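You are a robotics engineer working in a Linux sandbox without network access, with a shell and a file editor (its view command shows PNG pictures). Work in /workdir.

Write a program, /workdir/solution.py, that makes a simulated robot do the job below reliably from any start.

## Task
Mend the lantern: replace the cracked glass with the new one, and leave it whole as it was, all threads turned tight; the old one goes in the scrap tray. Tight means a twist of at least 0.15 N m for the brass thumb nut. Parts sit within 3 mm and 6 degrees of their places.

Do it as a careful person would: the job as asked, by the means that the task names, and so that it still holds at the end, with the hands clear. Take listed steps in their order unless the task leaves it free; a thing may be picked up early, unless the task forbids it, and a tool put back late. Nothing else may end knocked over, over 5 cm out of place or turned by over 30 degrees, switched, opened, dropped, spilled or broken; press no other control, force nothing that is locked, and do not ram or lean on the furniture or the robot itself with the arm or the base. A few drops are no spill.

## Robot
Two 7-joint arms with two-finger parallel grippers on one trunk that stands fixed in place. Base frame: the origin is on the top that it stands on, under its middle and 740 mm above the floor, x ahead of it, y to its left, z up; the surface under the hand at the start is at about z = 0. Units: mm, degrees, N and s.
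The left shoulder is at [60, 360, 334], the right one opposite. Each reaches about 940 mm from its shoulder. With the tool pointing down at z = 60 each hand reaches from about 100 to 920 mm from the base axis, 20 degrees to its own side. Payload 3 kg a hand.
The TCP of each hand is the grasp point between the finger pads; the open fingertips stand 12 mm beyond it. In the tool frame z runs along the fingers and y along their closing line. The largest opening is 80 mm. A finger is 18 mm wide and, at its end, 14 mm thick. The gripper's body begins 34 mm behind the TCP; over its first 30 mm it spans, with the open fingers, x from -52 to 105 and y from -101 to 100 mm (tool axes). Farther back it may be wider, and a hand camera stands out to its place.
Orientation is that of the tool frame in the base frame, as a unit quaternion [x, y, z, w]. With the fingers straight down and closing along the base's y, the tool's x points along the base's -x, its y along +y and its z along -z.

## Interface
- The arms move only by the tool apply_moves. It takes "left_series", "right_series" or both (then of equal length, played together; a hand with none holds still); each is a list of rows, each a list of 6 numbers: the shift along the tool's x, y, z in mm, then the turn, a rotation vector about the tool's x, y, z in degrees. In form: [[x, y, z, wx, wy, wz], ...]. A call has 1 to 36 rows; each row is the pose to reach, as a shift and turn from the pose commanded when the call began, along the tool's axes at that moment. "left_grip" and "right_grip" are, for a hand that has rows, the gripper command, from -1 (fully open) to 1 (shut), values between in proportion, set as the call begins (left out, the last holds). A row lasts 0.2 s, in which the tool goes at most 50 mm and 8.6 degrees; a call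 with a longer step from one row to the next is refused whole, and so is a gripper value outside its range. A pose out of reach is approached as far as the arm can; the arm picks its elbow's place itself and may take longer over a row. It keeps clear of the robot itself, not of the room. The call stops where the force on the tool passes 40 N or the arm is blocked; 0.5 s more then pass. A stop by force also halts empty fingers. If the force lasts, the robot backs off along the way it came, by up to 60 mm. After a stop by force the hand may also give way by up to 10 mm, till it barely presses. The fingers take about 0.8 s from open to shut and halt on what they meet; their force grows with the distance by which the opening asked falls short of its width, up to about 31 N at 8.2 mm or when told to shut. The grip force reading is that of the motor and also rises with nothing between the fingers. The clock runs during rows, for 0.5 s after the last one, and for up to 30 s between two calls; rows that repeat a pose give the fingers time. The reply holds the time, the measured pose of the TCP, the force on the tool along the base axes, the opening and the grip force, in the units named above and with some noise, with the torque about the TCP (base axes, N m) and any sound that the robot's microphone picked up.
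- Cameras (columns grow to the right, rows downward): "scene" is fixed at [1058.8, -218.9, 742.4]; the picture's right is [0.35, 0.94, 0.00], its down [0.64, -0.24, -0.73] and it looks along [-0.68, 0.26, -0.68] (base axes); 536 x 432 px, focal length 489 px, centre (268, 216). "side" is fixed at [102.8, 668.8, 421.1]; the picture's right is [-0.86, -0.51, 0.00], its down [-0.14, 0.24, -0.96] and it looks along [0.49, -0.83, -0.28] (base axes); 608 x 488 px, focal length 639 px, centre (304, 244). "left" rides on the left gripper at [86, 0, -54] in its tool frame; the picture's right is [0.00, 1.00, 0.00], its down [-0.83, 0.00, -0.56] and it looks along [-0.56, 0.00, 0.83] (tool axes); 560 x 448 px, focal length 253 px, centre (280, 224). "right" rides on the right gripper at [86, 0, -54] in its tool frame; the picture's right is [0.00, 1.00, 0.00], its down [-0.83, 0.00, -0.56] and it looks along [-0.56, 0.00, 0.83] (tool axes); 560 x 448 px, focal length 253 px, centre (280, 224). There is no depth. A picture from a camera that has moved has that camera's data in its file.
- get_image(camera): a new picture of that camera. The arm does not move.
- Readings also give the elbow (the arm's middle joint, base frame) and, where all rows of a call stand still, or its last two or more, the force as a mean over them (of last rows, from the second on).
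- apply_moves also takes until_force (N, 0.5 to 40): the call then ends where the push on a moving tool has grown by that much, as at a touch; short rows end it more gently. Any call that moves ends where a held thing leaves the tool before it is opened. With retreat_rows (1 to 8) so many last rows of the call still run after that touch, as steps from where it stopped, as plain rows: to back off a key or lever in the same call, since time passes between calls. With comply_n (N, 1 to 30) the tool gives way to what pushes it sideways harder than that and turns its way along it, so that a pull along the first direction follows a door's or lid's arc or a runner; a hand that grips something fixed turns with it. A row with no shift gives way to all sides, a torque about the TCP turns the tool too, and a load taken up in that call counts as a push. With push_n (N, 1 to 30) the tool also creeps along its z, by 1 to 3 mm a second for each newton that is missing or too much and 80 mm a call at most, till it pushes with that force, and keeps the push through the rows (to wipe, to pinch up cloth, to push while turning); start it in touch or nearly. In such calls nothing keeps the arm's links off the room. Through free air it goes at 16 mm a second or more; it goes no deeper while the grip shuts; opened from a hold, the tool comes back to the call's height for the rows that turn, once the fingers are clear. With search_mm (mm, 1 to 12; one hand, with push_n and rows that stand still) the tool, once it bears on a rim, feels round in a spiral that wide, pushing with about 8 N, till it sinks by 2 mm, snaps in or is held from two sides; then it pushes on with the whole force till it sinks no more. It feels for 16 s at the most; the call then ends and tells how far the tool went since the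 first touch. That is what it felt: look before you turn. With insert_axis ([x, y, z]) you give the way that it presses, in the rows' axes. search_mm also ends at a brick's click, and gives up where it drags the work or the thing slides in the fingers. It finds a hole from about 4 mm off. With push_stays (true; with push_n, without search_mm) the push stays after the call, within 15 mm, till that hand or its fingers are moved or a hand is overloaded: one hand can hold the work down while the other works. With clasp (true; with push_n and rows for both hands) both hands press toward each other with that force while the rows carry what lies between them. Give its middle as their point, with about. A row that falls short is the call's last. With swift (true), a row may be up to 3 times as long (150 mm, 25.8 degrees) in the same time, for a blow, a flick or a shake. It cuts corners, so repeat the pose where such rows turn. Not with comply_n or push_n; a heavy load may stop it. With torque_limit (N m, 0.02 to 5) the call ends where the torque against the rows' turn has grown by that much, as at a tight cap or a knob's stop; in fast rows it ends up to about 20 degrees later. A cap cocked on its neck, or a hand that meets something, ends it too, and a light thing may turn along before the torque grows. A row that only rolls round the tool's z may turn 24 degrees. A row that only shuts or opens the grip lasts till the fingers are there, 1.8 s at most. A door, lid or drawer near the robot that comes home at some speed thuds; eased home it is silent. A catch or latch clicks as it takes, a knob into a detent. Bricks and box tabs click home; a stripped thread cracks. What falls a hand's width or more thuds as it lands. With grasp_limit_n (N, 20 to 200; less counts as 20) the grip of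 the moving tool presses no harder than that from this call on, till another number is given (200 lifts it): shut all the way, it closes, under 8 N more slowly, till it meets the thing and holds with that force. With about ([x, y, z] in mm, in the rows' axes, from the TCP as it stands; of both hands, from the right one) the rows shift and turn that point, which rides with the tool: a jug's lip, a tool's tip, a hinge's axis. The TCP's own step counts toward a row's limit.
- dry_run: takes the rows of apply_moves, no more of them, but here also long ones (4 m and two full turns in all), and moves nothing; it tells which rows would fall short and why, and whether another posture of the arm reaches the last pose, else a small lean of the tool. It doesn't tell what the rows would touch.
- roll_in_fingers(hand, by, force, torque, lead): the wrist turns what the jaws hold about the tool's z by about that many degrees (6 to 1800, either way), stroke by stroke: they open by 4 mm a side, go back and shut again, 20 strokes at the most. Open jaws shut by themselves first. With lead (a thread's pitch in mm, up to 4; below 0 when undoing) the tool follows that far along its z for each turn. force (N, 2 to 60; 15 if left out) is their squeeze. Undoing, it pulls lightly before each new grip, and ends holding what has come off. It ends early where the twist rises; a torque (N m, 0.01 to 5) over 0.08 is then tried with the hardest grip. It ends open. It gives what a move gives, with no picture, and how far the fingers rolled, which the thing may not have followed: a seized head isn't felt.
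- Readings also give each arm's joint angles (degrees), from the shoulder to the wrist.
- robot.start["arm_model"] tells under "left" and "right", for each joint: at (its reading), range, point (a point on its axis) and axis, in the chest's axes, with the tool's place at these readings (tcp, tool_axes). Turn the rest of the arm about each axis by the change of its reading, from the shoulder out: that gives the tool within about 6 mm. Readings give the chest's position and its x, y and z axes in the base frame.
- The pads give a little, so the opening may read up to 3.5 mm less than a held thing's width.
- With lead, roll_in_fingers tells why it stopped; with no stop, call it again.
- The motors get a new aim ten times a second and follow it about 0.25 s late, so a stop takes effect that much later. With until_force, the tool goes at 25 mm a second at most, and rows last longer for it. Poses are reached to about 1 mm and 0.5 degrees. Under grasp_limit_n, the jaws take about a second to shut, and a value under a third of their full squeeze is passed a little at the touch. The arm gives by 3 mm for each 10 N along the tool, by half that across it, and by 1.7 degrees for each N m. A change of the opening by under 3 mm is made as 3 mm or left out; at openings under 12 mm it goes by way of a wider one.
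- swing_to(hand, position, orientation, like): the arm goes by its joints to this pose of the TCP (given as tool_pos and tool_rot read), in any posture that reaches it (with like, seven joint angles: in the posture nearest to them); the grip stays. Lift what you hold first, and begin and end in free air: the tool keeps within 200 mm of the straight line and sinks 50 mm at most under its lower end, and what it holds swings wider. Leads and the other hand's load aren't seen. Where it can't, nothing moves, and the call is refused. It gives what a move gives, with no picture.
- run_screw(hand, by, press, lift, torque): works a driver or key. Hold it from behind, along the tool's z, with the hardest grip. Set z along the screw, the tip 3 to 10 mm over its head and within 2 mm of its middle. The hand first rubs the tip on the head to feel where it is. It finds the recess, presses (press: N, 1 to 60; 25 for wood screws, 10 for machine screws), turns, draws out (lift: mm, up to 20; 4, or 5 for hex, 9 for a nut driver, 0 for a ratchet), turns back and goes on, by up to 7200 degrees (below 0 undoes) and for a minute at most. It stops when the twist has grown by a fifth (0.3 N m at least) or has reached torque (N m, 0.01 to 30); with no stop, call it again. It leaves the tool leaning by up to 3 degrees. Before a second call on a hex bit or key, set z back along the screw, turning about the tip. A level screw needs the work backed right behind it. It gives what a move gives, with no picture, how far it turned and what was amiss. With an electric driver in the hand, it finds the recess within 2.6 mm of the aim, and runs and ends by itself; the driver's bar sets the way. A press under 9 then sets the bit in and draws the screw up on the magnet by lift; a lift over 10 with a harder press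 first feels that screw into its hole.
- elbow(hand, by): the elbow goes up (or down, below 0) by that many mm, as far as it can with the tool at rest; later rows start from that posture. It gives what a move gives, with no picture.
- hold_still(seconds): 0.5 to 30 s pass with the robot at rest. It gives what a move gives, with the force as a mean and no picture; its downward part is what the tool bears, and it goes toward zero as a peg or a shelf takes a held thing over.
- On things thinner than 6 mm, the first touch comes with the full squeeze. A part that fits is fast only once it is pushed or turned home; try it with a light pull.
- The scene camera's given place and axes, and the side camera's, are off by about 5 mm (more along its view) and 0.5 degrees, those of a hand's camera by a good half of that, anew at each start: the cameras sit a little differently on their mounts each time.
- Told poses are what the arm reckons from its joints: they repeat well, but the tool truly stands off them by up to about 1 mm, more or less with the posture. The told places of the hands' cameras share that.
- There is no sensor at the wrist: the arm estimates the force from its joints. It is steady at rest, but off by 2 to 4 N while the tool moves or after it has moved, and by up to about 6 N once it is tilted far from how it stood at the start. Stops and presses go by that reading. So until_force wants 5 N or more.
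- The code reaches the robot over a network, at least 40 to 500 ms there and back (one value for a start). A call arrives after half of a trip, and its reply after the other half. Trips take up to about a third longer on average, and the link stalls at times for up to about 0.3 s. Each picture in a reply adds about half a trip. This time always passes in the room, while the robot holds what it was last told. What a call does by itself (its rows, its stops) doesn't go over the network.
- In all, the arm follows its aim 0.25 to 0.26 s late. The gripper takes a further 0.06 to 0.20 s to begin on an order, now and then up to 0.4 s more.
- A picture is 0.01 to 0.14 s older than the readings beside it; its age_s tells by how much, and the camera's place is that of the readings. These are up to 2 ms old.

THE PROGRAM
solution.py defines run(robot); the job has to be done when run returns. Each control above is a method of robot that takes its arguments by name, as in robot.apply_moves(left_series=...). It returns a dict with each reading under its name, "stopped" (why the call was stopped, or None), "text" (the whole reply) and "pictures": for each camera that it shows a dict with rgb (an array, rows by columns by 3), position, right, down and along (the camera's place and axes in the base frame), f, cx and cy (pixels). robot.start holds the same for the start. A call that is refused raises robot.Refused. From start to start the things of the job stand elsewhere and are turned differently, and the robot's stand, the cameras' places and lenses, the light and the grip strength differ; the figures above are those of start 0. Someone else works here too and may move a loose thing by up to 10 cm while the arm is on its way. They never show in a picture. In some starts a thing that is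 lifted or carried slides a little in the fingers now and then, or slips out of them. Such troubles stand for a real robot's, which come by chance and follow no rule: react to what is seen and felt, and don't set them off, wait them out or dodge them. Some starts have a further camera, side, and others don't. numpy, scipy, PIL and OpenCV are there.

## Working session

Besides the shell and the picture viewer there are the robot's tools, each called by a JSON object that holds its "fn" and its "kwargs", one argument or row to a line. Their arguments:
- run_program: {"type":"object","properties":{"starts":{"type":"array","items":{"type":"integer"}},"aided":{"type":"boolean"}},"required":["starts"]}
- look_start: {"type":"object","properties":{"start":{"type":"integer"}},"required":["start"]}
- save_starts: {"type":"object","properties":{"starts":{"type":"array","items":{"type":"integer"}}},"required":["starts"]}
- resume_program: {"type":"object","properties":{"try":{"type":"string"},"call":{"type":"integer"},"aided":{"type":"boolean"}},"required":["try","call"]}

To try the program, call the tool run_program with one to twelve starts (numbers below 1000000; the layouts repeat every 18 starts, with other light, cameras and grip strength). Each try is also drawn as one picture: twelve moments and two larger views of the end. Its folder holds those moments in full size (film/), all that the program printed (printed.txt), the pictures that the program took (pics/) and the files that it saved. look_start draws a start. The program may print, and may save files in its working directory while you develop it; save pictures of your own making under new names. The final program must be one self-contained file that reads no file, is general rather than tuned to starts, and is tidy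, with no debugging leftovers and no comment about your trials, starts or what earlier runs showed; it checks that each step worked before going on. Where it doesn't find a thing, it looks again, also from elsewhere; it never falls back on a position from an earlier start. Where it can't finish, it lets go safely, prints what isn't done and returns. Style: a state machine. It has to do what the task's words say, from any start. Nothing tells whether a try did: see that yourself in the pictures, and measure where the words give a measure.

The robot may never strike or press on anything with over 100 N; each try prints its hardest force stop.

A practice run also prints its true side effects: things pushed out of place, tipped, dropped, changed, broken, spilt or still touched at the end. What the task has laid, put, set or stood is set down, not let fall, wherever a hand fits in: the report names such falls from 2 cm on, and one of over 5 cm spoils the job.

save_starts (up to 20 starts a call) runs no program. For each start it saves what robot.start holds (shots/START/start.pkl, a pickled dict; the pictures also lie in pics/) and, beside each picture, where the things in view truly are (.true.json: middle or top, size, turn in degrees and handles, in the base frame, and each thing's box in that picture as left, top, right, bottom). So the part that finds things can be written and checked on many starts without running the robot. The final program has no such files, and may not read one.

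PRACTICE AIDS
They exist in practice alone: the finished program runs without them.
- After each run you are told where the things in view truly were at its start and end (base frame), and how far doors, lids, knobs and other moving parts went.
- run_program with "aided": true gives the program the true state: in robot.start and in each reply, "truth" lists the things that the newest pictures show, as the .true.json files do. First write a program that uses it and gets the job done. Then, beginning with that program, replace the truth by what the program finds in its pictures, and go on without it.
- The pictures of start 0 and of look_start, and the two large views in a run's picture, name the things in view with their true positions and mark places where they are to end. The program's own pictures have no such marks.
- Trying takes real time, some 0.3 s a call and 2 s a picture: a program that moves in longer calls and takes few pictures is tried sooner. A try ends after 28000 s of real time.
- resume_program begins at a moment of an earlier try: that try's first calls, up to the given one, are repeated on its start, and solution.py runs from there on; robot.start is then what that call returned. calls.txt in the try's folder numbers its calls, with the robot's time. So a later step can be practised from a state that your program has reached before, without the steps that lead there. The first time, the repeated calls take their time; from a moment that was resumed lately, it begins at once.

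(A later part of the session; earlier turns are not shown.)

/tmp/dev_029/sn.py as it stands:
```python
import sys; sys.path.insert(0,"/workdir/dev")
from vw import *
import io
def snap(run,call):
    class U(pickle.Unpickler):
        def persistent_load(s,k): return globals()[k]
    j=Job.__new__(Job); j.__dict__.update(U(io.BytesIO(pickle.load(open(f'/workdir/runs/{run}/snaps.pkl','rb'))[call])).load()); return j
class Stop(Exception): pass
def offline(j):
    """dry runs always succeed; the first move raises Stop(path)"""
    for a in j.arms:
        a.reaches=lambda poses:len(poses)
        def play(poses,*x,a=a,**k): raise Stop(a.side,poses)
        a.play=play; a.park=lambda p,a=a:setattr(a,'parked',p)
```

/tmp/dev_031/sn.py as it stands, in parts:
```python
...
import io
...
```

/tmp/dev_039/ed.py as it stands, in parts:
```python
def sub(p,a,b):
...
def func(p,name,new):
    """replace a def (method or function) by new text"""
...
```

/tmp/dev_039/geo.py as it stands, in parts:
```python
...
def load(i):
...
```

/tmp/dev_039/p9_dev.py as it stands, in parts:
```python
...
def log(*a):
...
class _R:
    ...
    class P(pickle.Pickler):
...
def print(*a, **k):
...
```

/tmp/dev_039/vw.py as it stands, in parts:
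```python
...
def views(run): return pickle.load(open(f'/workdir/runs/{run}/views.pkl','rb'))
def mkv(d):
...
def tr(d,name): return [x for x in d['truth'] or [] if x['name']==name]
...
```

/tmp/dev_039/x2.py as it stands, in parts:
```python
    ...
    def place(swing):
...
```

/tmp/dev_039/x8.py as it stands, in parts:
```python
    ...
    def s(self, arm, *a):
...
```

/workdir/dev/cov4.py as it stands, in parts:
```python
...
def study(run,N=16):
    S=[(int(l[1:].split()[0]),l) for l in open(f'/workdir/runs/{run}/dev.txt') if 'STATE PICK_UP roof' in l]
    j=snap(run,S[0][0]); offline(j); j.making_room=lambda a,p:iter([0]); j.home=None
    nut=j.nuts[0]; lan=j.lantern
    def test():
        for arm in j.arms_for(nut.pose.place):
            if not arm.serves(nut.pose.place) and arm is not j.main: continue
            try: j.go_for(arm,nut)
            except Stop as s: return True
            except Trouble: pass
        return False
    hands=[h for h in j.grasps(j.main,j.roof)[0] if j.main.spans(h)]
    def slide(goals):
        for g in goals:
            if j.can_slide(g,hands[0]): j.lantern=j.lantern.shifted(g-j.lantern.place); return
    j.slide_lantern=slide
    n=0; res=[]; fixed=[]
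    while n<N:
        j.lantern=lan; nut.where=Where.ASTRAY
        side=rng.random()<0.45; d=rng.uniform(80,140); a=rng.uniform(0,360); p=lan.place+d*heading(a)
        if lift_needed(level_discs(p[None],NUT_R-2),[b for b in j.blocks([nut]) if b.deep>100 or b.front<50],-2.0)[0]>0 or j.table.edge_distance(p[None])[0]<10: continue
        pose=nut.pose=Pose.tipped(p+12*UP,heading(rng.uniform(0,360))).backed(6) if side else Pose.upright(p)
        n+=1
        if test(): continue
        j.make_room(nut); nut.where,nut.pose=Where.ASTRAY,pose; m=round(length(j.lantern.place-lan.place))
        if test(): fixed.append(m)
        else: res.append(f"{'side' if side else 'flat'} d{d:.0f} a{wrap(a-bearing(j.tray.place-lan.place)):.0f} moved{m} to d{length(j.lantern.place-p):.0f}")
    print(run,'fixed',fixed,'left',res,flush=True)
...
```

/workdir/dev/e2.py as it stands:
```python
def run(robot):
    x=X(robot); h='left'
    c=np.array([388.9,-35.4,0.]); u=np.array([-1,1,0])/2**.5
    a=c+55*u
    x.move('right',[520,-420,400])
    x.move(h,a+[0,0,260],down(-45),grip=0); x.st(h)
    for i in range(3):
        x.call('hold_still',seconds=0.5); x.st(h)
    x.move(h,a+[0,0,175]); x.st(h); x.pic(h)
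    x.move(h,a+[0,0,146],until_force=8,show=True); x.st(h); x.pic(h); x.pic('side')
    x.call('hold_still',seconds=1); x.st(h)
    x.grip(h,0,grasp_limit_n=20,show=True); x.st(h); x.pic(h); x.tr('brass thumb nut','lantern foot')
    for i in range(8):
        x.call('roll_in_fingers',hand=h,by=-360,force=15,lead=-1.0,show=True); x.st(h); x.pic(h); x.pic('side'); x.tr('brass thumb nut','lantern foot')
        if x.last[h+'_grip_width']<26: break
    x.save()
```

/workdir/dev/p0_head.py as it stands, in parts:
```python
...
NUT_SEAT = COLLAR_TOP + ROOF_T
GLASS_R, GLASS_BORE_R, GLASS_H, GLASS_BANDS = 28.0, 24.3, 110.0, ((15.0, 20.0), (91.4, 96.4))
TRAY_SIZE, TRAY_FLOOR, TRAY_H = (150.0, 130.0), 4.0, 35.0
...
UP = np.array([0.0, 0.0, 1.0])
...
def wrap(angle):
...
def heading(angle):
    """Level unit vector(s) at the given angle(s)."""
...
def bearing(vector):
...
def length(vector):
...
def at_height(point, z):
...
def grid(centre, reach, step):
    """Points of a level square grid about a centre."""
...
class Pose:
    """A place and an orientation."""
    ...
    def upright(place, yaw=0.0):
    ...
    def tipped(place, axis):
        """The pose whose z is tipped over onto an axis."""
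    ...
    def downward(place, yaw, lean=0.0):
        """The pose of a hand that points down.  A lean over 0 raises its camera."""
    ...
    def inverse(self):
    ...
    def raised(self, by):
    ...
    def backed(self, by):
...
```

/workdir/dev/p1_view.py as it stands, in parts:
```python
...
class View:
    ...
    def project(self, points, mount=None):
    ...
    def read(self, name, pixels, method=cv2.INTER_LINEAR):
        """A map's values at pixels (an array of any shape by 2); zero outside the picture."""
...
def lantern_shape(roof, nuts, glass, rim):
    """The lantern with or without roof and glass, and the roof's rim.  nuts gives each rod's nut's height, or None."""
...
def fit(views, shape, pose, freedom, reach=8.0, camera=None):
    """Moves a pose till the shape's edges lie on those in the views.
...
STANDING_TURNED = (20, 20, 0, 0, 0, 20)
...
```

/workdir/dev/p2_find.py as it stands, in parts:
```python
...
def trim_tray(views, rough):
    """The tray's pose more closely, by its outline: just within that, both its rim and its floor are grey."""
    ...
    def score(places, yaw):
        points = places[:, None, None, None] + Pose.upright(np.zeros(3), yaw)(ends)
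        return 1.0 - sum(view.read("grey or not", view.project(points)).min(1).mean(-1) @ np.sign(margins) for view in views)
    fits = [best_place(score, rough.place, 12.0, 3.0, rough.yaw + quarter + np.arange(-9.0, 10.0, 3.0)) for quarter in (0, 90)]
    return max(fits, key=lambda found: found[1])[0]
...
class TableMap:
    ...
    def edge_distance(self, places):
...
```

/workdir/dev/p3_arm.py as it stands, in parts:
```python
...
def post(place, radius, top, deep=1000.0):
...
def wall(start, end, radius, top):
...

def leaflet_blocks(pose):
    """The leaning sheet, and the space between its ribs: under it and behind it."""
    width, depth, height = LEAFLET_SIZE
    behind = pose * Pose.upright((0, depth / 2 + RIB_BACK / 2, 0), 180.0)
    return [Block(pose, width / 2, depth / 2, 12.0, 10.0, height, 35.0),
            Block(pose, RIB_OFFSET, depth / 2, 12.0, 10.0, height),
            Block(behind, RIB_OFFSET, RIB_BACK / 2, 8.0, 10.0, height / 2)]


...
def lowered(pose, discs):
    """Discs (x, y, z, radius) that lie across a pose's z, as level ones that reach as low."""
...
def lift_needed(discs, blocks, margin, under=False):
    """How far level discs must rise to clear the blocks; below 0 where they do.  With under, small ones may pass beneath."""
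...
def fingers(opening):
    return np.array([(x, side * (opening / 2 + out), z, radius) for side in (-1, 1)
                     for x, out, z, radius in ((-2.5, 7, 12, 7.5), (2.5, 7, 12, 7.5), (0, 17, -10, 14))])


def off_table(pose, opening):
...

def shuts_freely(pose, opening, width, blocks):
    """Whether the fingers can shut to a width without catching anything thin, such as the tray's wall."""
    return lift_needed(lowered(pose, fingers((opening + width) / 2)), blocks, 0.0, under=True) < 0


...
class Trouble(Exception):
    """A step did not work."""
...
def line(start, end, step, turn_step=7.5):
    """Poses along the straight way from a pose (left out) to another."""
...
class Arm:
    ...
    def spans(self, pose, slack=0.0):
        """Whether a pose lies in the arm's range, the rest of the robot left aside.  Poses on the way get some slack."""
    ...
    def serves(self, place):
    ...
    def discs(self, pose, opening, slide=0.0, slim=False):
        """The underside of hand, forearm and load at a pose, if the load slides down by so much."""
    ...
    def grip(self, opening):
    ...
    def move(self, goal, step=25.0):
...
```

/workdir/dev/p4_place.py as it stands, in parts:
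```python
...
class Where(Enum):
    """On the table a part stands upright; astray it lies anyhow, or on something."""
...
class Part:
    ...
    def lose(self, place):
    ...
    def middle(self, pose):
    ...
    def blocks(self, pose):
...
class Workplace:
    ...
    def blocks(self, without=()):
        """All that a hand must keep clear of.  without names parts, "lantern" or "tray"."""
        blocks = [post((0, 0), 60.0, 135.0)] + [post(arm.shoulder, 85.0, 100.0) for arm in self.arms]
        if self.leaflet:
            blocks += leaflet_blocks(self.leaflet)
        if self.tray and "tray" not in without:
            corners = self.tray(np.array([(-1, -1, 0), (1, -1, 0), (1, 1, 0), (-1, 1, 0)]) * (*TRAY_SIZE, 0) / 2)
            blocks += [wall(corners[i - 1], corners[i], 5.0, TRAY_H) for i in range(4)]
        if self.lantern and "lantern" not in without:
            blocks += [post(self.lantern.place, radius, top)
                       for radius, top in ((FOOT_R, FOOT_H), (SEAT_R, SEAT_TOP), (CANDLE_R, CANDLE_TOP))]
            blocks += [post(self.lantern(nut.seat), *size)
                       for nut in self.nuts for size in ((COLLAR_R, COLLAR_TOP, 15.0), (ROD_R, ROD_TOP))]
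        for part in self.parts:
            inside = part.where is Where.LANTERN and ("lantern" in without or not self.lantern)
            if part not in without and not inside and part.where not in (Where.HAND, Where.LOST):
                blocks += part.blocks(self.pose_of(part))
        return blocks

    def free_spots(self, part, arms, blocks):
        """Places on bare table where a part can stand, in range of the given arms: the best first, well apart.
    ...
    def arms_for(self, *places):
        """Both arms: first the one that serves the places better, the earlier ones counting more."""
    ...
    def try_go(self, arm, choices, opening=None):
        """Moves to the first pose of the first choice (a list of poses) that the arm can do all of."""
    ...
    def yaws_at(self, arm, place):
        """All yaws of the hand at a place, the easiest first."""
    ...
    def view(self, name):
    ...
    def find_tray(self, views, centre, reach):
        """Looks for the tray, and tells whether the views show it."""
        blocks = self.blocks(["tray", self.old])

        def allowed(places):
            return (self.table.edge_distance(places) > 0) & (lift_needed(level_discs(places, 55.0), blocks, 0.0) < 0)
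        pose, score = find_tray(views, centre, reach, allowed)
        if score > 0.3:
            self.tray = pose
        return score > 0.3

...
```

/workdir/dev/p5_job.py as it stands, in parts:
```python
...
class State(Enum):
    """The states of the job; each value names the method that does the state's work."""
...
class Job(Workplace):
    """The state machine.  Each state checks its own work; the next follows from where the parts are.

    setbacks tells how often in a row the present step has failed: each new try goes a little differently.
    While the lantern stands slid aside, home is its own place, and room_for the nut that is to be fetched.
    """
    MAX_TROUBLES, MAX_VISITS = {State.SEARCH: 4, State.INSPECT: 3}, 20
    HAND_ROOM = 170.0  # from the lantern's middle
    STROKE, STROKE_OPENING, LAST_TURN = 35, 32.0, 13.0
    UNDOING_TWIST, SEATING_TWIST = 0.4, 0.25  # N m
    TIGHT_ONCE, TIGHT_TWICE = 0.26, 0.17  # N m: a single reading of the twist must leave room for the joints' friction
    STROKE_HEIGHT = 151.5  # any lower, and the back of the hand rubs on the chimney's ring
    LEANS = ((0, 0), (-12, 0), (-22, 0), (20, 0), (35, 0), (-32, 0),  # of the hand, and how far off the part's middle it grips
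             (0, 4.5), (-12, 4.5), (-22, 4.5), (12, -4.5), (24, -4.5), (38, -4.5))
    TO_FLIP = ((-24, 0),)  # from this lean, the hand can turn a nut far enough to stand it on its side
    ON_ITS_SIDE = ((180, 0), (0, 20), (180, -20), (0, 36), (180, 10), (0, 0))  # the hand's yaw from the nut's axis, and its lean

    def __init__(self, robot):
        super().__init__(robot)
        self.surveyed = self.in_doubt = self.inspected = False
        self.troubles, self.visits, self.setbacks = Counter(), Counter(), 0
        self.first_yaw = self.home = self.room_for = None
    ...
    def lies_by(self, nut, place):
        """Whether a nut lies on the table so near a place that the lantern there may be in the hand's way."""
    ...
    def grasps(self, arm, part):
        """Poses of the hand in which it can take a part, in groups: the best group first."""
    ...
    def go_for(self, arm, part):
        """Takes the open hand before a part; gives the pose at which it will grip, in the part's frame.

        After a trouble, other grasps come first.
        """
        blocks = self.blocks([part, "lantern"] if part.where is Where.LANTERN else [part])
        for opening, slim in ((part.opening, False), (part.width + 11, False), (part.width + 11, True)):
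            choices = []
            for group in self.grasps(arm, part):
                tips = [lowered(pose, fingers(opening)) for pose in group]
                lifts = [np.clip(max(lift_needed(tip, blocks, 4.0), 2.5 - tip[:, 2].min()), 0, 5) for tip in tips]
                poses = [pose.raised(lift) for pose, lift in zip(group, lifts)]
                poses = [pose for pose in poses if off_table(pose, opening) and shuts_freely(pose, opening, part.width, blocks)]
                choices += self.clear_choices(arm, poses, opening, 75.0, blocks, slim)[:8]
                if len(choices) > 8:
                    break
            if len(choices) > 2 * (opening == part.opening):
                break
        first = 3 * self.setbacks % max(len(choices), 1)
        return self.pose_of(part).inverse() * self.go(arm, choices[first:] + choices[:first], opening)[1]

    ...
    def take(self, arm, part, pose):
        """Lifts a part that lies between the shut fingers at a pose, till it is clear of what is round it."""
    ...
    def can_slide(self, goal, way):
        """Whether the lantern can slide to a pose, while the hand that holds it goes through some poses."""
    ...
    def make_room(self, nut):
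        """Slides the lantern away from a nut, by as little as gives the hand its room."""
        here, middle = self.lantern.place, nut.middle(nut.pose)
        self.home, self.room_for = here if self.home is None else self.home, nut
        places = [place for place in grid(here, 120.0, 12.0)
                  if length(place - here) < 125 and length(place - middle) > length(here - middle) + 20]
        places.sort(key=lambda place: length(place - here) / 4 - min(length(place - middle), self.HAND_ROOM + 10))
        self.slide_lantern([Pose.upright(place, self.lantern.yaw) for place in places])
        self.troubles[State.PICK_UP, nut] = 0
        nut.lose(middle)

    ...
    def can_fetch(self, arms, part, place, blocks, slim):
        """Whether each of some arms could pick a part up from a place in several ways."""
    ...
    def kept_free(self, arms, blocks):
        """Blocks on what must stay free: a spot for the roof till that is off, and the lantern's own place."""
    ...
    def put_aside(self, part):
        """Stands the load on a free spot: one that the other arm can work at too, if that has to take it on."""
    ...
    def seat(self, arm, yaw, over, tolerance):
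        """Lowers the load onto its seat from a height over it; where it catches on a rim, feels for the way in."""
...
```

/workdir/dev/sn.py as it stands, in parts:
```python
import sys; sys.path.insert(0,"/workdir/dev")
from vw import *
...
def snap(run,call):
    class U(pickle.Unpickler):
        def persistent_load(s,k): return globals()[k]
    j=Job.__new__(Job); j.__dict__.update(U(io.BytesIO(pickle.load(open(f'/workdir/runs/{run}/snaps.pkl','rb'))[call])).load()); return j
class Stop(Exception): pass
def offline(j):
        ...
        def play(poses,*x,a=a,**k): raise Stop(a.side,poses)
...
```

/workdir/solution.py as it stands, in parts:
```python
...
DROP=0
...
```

```bash
cd /workdir; python3 - <<'E'
import sys; sys.path.insert(0,'dev')
from ed import *
sub('2','''        return 1.0 - sum(view.read("grey or not", view.project(points)).min(1).mean(-1) @ np.sign(margins) for view in views)
''','''        outside = sum(view.read("grey or not", view.project(points)).min(1).mean(-1) @ np.sign(margins) for view in views)
        return 1.0 - outside - 0.002 * (length(places - rough.place) + abs(yaw - rough.yaw))
''')
sub('4','''            self.tray = pose
''','''            self.tray = trim_tray([view for view in views if view.tool is not None], pose)
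''')
sub('4','''        if self.tray and "tray" not in without:
            corners = self.tray(np.array([(-1, -1, 0), (1, -1, 0), (1, 1, 0), (-1, 1, 0)]) * (*TRAY_SIZE, 0) / 2)
            blocks += [wall(corners[i - 1], corners[i], 5.0, TRAY_H) for i in range(4)]
''','''        if self.tray and "tray" not in without:
            blocks += tray_blocks(self.tray)
''')
sub('3','''def leaflet_blocks(pose):''','''def tray_blocks(pose):
    corners = pose(np.array([(-1, -1, 0), (1, -1, 0), (1, 1, 0), (-1, 1, 0)]) * (*TRAY_SIZE, 0) / 2)
    return [wall(corners[i - 1], corners[i], 2.5, TRAY_H) for i in range(4)]


def leaflet_blocks(pose):''')
func('3','shuts_freely','''
def straddles(pose, opening, blocks):
    """Whether one of some blocks would come between the fingers."""
    gap = np.array([(0, y, 12, 6) for y in np.linspace(-opening / 2, opening / 2, 7)])
    return lift_needed(lowered(pose, gap), blocks, 0.0) > 0
''')
sub('3','''((-2.5, 7, 12, 7.5), (2.5, 7, 12, 7.5), (0, 17, -10, 14))])''','''((-2.5, 7, 12, 7.5), (2.5, 7, 12, 7.5), (0, 12, -10, 10), (0, 22, -10, 10))])''')
sub('5','''                poses = [pose for pose in poses if off_table(pose, opening) and shuts_freely(pose, opening, part.width, blocks)]
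''','''                poses = [pose for pose in poses if off_table(pose, opening) and not straddles(pose, opening, walls)]
''')
sub('5','''        blocks = self.blocks([part, "lantern"] if part.where is Where.LANTERN else [part])
''','''        blocks, walls = self.blocks([part, "lantern"] if part.where is Where.LANTERN else [part]), tray_blocks(self.tray)
''')
sub('5','''(12, -4.5), (24, -4.5), (38, -4.5))''','''(12, -4.5), (24, -4.5), (38, -4.5), (0, 6.5), (0, -6.5))''')
E
cat > dev/cov5.py <<'E'
"""coverage for a nut by the tray's wall, inside or outside: as it is / after make_room"""
from mp import *
rng=np.random.default_rng(0)
def study(run,N=14):
    S=[(int(l[1:].split()[0]),l) for l in open(f'/workdir/runs/{run}/dev.txt') if 'STATE PICK_UP roof' in l]
    j=snap(run,S[0][0]); offline(j); j.making_room=lambda a,p:iter([0]); j.home=None
    nut=j.nuts[0]; lan=j.lantern; last=[None]
    def test():
        for arm in j.arms_for(nut.pose.place):
            if not arm.serves(nut.pose.place) and arm is not j.main: continue
            try: j.go_for(arm,nut)
            except Stop as s: return True
            except Trouble: pass
        return False
    hands=[h for h in j.grasps(j.main,j.roof)[0] if j.main.spans(h)]
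    def slide(goals):
        for g in goals:
            if j.can_slide(g,line(hands[0],g*j.lantern.inverse()*hands[0],4.0)): j.lantern=g; return
    j.slide_lantern=slide
    n=0; res=[]; fixed=[]
    while n<N:
        j.lantern=lan; nut.where=Where.ASTRAY; j.home=None
        side=rng.random()<0.4; gap=rng.uniform(0,6); s=rng.choice([-1,1]); inside=rng.random()<0.25
        off=(12+gap)*(1 if not inside else -1)-2*inside
        ax=rng.integers(2); loc=np.zeros(3); loc[ax]=s*(TRAY_SIZE[ax]/2+off); loc[1-ax]=rng.uniform(-45,45); p=j.tray(loc)
        if length(p-lan.place)>190 or length(p-lan.place)<84: continue
        p=p+TRAY_FLOOR*inside*UP
        pose=nut.pose=Pose.tipped(p+12*UP,heading(rng.uniform(0,360))).backed(6) if side else Pose.upright(p)
        n+=1
        if test(): continue
        if j.lies_by(nut,lan.place): j.make_room(nut)
        nut.where,nut.pose=Where.ASTRAY,pose; m=round(length(j.lantern.place-lan.place))
        if m and test(): fixed.append(m)
        else: res.append(f"{'side%.0f'%wrap(2*(bearing(pose.axes[:,2])-j.tray.yaw-90*ax))/1 if False else ('side%.0f'%(wrap(2*(bearing(pose.axes[:,2])-j.tray.yaw-90*ax))/2) if side else 'flat')} {'in' if inside else 'out'} gap{gap:.0f} d{length(p-lan.place):.0f} m{m}")
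    print(run,'fixed',fixed,'left',res,flush=True)
for r in sys.argv[1:]: study(r)
E
nproc; cd dev; time (for r in 039_start275 039_start3025 039_start431 039_start434 039_start441 039_start443 035_start408 035_start409; do timeout 500 python3 cov5.py $r & done; wait)
```

```text
2
035_start409 fixed [] left ['flat out gap4 d173 m0', 'flat in gap1 d189 m0', 'side7 in gap6 d170 m0', 'flat in gap3 d178 m0']
039_start441 fixed [] left ['side-13 in gap6 d182 m0', 'flat in gap3 d177 m0']
035_start408 fixed [43, 24, 48, 48, 34, 38, 43] left ['flat out gap6 d173 m0', 'flat out gap5 d175 m0', 'side89 out gap2 d175 m0']
039_start434 fixed [51, 60, 34, 65, 51, 43] left ['side-48 in gap6 d177 m0', 'flat in gap3 d168 m24']
039_start431 fixed [24, 84, 84, 34, 34, 38, 87] left ['side-73 out gap4 d146 m36', 'flat in gap6 d187 m0']
039_start3025 fixed [70, 76, 61, 60] left ['flat in gap2 d182 m0', 'flat out gap0 d131 m49', 'flat in gap3 d159 m27', 'flat in gap4 d155 m27', 'flat in gap4 d178 m0', 'flat in gap1 d174 m0']
039_start443 fixed [54, 27, 36, 27, 24, 24, 54, 24] left ['side-31 out gap1 d174 m0', 'flat in gap6 d148 m34', 'flat in gap0 d154 m27']
039_start275 fixed [38, 96, 60, 60, 118, 24, 72, 38, 24] left ['flat in gap6 d143 m60']
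real	2m22.933s
user	4m41.016s
sys	0m0.590s
```

```bash
cd /workdir; python3 - <<'E'
import sys; sys.path.insert(0,'dev')
from ed import *
sub('5','''    HAND_ROOM = 170.0  # from the lantern's middle
''','''    HAND_ROOM = 205.0  # how far from its middle the lantern may be in the hand's way
''')
sub('5','''        places = [place for place in grid(here, 120.0, 12.0)
                  if length(place - here) < 125 and length(place - middle) > length(here - middle) + 20]
        places.sort(key=lambda place: length(place - here) / 4 - min(length(place - middle), self.HAND_ROOM + 10))
''','''        apart = length(here - middle)
        places = [place for place in grid(here, 120.0, 12.0) if length(place - here) < 125 and length(place - middle) > apart + 20]
        places.sort(key=lambda place: length(place - here) / 4 - min(length(place - middle), max(180.0, apart + 40)))
''')
E
cat > /tmp/a.py <<'E'
import sys; sys.path.insert(0,'/workdir/dev')
from sn import *
import time
j=snap('039_start443',371); offline(j); nut=[n for n in j.nuts if n.where is Where.ASTRAY][0]
j.tray=trim_tray([mkv(views('039_start443')[n]) for n in (49,50,51)],j.tray)
print('nut in tray frame', j.tray.inverse()(nut.middle(nut.pose)), j.tray.yaw)
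for sb in range(3):
    j.setbacks=sb
    try: j.go_for(j.main,nut)
    except Stop as s: p=s.args[1][-1]; print(sb,p.place,p.yaw,180-p.tilt)
    except Trouble as t: print(t)
for run,c in (('039_start439',775),('039_start439',222),('039_start439',675),('039_start421',563),('039_start421',613),('039_start434',227)):
    j=snap(run,c); offline(j); j.setbacks=0; part=[a.load for a in j.arms if a.load][0]; t=time.time()
    try: j.put_aside(part)
    except Stop as s: p=s.args[1][-1]; print(run,c,part.name,p.place,round(time.time()-t,1))
    except Trouble as t: print(run,c,t)
for run in sorted(glob.glob('runs/03[589]_start*')):
    run=run[5:]; V=views(run); out=[]
    for d in V[:30]:
        if d['state']==('UNSCREW','nut') and tr(d,'lantern foot'):
            t=tr(d,'lantern foot')[0]; v=mkv(d); P=Pose.upright(at_height(t['centre'],0),t['yaw'])
            out=[fit([v],lantern_shape(True,[NUT_SEAT]*2,True,r),P,STANDING_TURNED) for r in (True,False)]; break
    if out: print(run[-4:],[f"{o.support:.2f}{'' if o.good else ' BAD'} {length(o.pose.place-P.place):.1f} {wrap(o.pose.yaw-P.yaw):.1f}" for o in out],end=' ')
for run,n,p,y in (('039_start434',232,(517.4,120.5,0),-230.3),('039_start434',237,(517.4,120.5,0),-230.3),('039_start275',205,(372.5,-38.9,0),-227.4),('039_start275',206,(373,-38.8,0),-227.3)):
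    print(fit([mkv(views(run)[n])],lantern_shape(True,[NUT_SEAT]*2,True,False),Pose.upright(p,y),STANDING_TURNED)[1:])
E
python3 /tmp/a.py
```

```text
nut in tray frame [90.2 28.7  6. ] -253.50000000000006
0 [471.7 -16.9  90. ] -68.68430247029451 0.0
1 [472.3 -14.7  95. ] -260.6843024702945 0.0
2 [471.  -15.1  90. ] -248.6843024702945 0.0
039_start439 775 roof [140.5  99.7  63.1] 0.3
039_start439 222 nut [201.9 -55.7  38.9] 1.5
039_start439 675 nut [ 362.4 -118.5   43.7] 1.6
039_start421 563 nut [532.6 -92.5  39.8] 1.9
039_start421 613 cracked glass [148.9  40.2 123.7] 1.6
039_start434 227 nut [458.4 205.1  41.7] 1.5
t253 ['1.00 0.7 0.0', '1.00 0.8 -0.1'] t403 ['0.86 0.2 -0.0', '0.92 0.1 -0.3'] t408 ['0.95 0.6 0.1', '0.95 0.6 -0.1'] t409 ['0.87 0.6 0.6', '0.97 0.6 0.2'] t410 ['0.76 0.7 0.3', '0.70 0.8 0.5'] t411 ['0.97 0.8 0.4', '1.00 0.6 0.1'] t412 ['0.92 0.5 0.3', '0.92 0.5 0.4'] t413 ['0.95 1.1 -0.1', '0.86 1.2 -0.3'] 2021 ['0.84 0.9 -0.0', '0.82 1.0 -0.2'] t275 ['0.97 1.0 0.1', '0.97 1.1 -0.1'] 3025 ['0.95 0.6 -0.1', '0.92 0.6 -0.1'] t418 ['1.00 0.5 -0.2', '1.00 0.5 -0.6'] t421 ['0.89 0.3 0.0', '0.92 0.3 -0.2'] t426 ['0.89 1.2 0.3', '0.89 1.3 0.2'] t429 ['1.00 0.6 0.1', '1.00 0.5 -0.1'] t431 ['0.86 0.3 -0.0', '0.89 0.3 -0.0'] t275 ['0.87 0.8 0.2', '0.89 0.8 0.1'] 3025 ['0.92 0.9 -0.0', '0.92 0.9 -0.0'] t421 ['0.97 0.3 0.2', '0.97 0.2 0.1'] t431 ['0.97 0.1 0.1', '0.95 0.1 0.1'] t434 ['0.96 0.1 0.0', '0.97 0.1 -0.0'] t439 ['0.92 0.9 0.2', '0.92 0.9 0.2'] t441 ['1.00 0.8 0.0', '1.00 0.9 -0.1'] t443 ['0.92 1.1 0.4', '0.92 1.1 0.6'] (0.7, np.True_)
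(1.0, np.True_)
(1.0, np.True_)
(1.0, np.True_)
```

```bash
cd /workdir; cat > /tmp/a.py <<'E'
import sys; sys.path.insert(0,'/workdir/dev')
from sn import *
for run,c in (('039_start439',222),('039_start439',675),('039_start421',344),('039_start421',563),('035_start403',235),('035_start403',374)):
    j=snap(run,c); offline(j); b=j.blocks() + [post(j.tray.place, 55.0, TRAY_FLOOR + GLASS_H)]
    print(run,c,[k.pose.place for k in j.kept_free([j.main],b)],[(s[:2].round().tolist(),j.can_fetch([j.main],j.roof,s,b,False)) for s in j.free_spots(j.roof,[j.main],b)[:7]])
    n=j.main.load; print('   nut spots',[(s[:2].round().tolist(),j.can_fetch([j.main],n,s,b,False)) for s in j.free_spots(n,[j.main],b+j.kept_free([j.main],b))[:14]])
E
python3 /tmp/a.py
```

```text
039_start439 222 [array([142.2,  88.5,   0. ])] [([142.0, 88.0], True), ([166.0, 4.0], False), ([178.0, -56.0], True), ([142.0, 40.0], False), ([202.0, -20.0], True), ([142.0, -32.0], True), ([226.0, -56.0], True)]
   nut spots [([358.0, 280.0], False), ([322.0, 244.0], False), ([286.0, 208.0], False), ([394.0, 256.0], False), ([238.0, -32.0], False), ([202.0, -56.0], True), ([238.0, 28.0], False), ([262.0, -68.0], False), ([370.0, -68.0], False), ([298.0, -92.0], False), ([202.0, -8.0], False), ([154.0, -44.0], True), ([442.0, -56.0], False), ([502.0, -20.0], False)]
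039_start439 675 [array([141.1,  99.2,   0. ])] [([141.0, 99.0], True), ([153.0, 51.0], False), ([381.0, -129.0], True), ([309.0, -153.0], True), ([429.0, -129.0], True), ([357.0, -165.0], True), ([285.0, -117.0], True)]
   nut spots [([357.0, 279.0], False), ([321.0, 243.0], False), ([285.0, 207.0], False), ([237.0, 3.0], False), ([117.0, -45.0], False), ([261.0, -33.0], False), ([273.0, -81.0], False), ([369.0, -69.0], False), ([321.0, -93.0], False), ([441.0, -57.0], False), ([189.0, -9.0], False), ([501.0, -21.0], False), ([537.0, 3.0], False), ([141.0, -9.0], True)]
039_start421 344 [array([178.9, -42.7,   0. ]), array([249.9, 317.4,   0. ])] [([143.0, 89.0], False), ([167.0, 5.0], False), ([179.0, -43.0], True), ([143.0, 41.0], False), ([215.0, -67.0], True), ([311.0, -151.0], True), ([383.0, -127.0], True)]
   nut spots [([119.0, 89.0], False), ([179.0, 89.0], False), ([71.0, 89.0], False), ([95.0, 53.0], False), ([215.0, 65.0], False), ([371.0, -67.0], False), ([323.0, -91.0], False), ([419.0, -67.0], False), ([299.0, -127.0], True), ([287.0, -43.0], False), ([359.0, -115.0], True), ([467.0, -43.0], False), ([515.0, -19.0], False), ([407.0, -115.0], True)]
039_start421 563 [array([ 389. , -127.7,    0. ])] [([137.0, 100.0], False), ([161.0, 52.0], False), ([389.0, -128.0], True), ([305.0, -152.0], True), ([353.0, -152.0], True), ([437.0, -128.0], True), ([497.0, -68.0], False)]
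   nut spots [([353.0, 280.0], False), ([317.0, 244.0], False), ([293.0, 208.0], False), ([161.0, 100.0], False), ([257.0, 172.0], False), ([377.0, 244.0], False), ([113.0, 88.0], False), ([185.0, 52.0], False), ([137.0, 52.0], False), ([197.0, 124.0], False), ([161.0, 16.0], False), ([221.0, 28.0], False), ([65.0, 88.0], False), ([125.0, -8.0], False)]Traceback (most recent call last):
  File "/tmp/a.py", line 5, in <module>
    print(run,c,[k.pose.place for k in j.kept_free([j.main],b)],[(s[:2].round().tolist(),j.can_fetch([j.main],j.roof,s,b,False)) for s in j.free_spots(j.roof,[j.main],b)[:7]])
                                       ~~~~~~~~~~~^^^^^^^^^^^^
  File "<string>", line 1965, in kept_free
AttributeError: 'Job' object has no attribute 'home'
```

```bash
cd /workdir; cat > dev/spots.py <<'E'
"""where would the parts be put aside, from the snapshot after the survey"""
from sn import *
def study(run):
    S=pickle.load(open(f'/workdir/runs/{run}/snaps.pkl','rb'))
    c=[int(l[1:].split()[0]) for l in open(f'/workdir/runs/{run}/dev.txt') if 'STATE UNSCREW' in l][0]
    j=snap(run,c); offline(j); j.home=j.room_for=None; j.setbacks=0; arm=j.main; out=[]
    def go(a,choices,opening=None):
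        if not choices: raise Trouble('none')
        out.append(len(choices)); return choices[0]
    def sd(a,place,where):
        p=a.load; a.load=None; p.where=where; p.pose=Pose.upright(place); out.append(tuple(int(x) for x in place[:2]))
    j.go,j.set_down=go,sd
    for p in j.parts[:4]+[j.new]:
        if p is j.new: j.old.where=Where.TRAY
        arm.load=p; p.where=Where.HAND; p.held=Pose.downward(p.grip*UP,0.0).inverse()
        try: j.put_aside(p)
        except Trouble: out.append('NONE '+p.name); arm.load=None
    print(run,int(run.split('start')[1])%18,*out,flush=True)
for r in sys.argv[1:]:
    try: study(r)
    except Exception as e: print(r,'ERR',repr(e)[:80])
E
cd dev; L=$(for r in ../runs/03[0-9]_start*; do s=${r##*start}; if [ $((s%18)) = 7 ] && [ -f $r/snaps.pkl ]; then basename $r; fi; done); python3 spots.py $L
```

```text
030_start151 7 23 (187, -42) 22 (319, -126) 21 (463, -114) 22 (367, 269) 21 (139, 101)
030_start205 7 21 (200, -41) 22 (272, -113) 21 (140, 102) 23 (368, 270) 23 (368, -113)
030_start7 7 22 (199, -53) 22 (355, -113) 23 (499, -125) 21 (367, 270) 22 (151, 102)
031_start151 7 23 (187, -42) 22 (319, -126) 21 (463, -114) 22 (367, 269) 21 (139, 101)
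031_start205 7 21 (200, -53) 21 (140, -41) 21 (140, 90) 21 (368, 270) 23 (284, -101)
031_start223 7 23 (318, -101) 21 (390, -125) 22 (174, -53) 21 (486, -137) 23 (126, 90)
031_start7 7 23 (403, -101) 23 (319, -113) 22 (187, -53) 21 (367, 270) 23 (151, 102)
032_start7 7 23 (403, -101) 23 (319, -113) 23 (187, -53) 21 (367, 270) 23 (151, 102)
035_start403 7 21 (187, -42) 23 (343, -102) 14 (139, 101) 21 (367, 269) 21 (271, -114)
038_start421 7 21 (187, -54) 21 (295, -102) 21 (439, -126) 23 (367, 269) 23 (139, 101)
039_start421 7 23 (187, -42) 21 (403, -102) 21 (283, -126) 23 (367, 269) 23 (139, 101)
039_start439 7 23 (187, -42) 23 (343, -102) 8 (139, 101) 21 (367, 269) 21 (271, -114)
```

```bash
cd /workdir; cat > dev/x10.py <<'E'

def experiment(j):
    """drops a nut beside the lantern (forcing MAKE_ROOM) or by the tray's wall; then a 25 degree put-back"""
    rng = j.robot.rng; take, seat = Job.take, Job.seat; st = dict(out=int(rng.random() < 0.6), back=int(rng.random() < 0.4), tray=rng.random() < 0.7, seven=rng.random() < 0.3)
    def drop(self, arm, part):
        if self.lantern.place[1] > 200 and not st['seven']: return
        a = bearing(arm.aim.place - self.lantern.place); by_tray = st['tray'] and arm.serves(self.tray.place); st['tray'] = not st['tray']
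        for _ in range(200):
            if by_tray:
                ax = rng.integers(2); loc = np.zeros(3); loc[ax] = rng.choice([-1, 1]) * (TRAY_SIZE[ax] / 2 + 16.5); loc[1 - ax] = rng.uniform(-45, 45); p = self.tray(loc)
                if not 90 < length(p - self.lantern.place) < 200 or self.table.edge_distance(p[None])[0] < 70: continue
            else: p = self.lantern.place + rng.uniform(86, 96) * heading(a + rng.uniform(-50, 50))
            goals = [Pose.downward(at_height(p, z), y) for z in ((60, 90, 120, 175) if by_tray else (175,)) for y in self.yaws_at(arm, p)[:20]]
            goals = [g for g in goals if arm.spans(g) and lift_needed(arm.discs(g, 40.0), self.blocks(), 6.0) < 0]
            if goals and self.try_go(arm, [[g.raised(40.0), g] for g in goals[:4]]): break
        else: return
        arm.move(arm.aim.raised(-40.0))
        arm.load = None; arm.grip(32.0); arm.play([arm.aim] * 3); part.lose(arm.pose.place)
        if not by_tray: self.troubles[State.PICK_UP, part] = 2
        log('PRINT INJECTED DROP', 'tray' if by_tray else 'beside', arm.aim.place); raise Trouble('the nut left the fingers')
    def t(self, arm, part, pose):
        was = part.where
        take(self, arm, part, pose)
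        if part in self.nuts and was is Where.LANTERN:
            st['out'] -= 1
            if st['out'] == -1: drop(self, arm, part)
    def s(self, arm, *a):
        if arm.load in self.nuts:
            st['back'] -= 1
            if st['back'] == -1: drop(self, arm, arm.load)
        seat(self, arm, *a)
    Job.take, Job.seat = t, s
    tighten = Job.tighten
    def tt(self, nut):
        tighten(self, nut)
        if all(n.tight for n in self.nuts):
            self.first_yaw = self.lantern.yaw + (24 if wrap(self.first_yaw - self.lantern.yaw) > 0 else -24); log('PRINT INJECTED yaw', self.first_yaw)
    Job.tighten = tt
    j.run()
E
python3 dev/build.py dev exp=dev/x10.py; python3 dev/lint.py 2>&1 | tail
```

```text
2448 lines
unknown attrs ['support']
unused attrs []
long lines [1878]
```

```bash
cd /workdir; sed -n 1878p solution.py; grep -n "long" dev/lint.py; python3 - <<'E'
import sys; sys.path.insert(0,'dev')
from ed import *
sub('5','''        apart = length(here - middle)
        places = [place for place in grid(here, 120.0, 12.0) if length(place - here) < 125 and length(place - middle) > apart + 20]
        places.sort(key=lambda place: length(place - here) / 4 - min(length(place - middle), max(180.0, apart + 40)))
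''','''        gap = length(here - middle)
        places = [place for place in grid(here, 120.0, 12.0) if length(place - here) < 125 and length(place - middle) > gap + 20]
        places.sort(key=lambda place: length(place - here) / 4 - min(length(place - middle), max(180.0, gap + 40)))
''')
E
python3 dev/build.py dev exp=dev/x10.py; python3 dev/lint.py 2>&1 | tail
```

```text
        places = [place for place in grid(here, 120.0, 12.0) if length(place - here) < 125 and length(place - middle) > apart + 20]
30:print('long lines',[i+1 for i,l in enumerate(src.split('\n')) if len(l)>130])
2448 lines
unknown attrs ['support']
unused attrs []
long lines []
```

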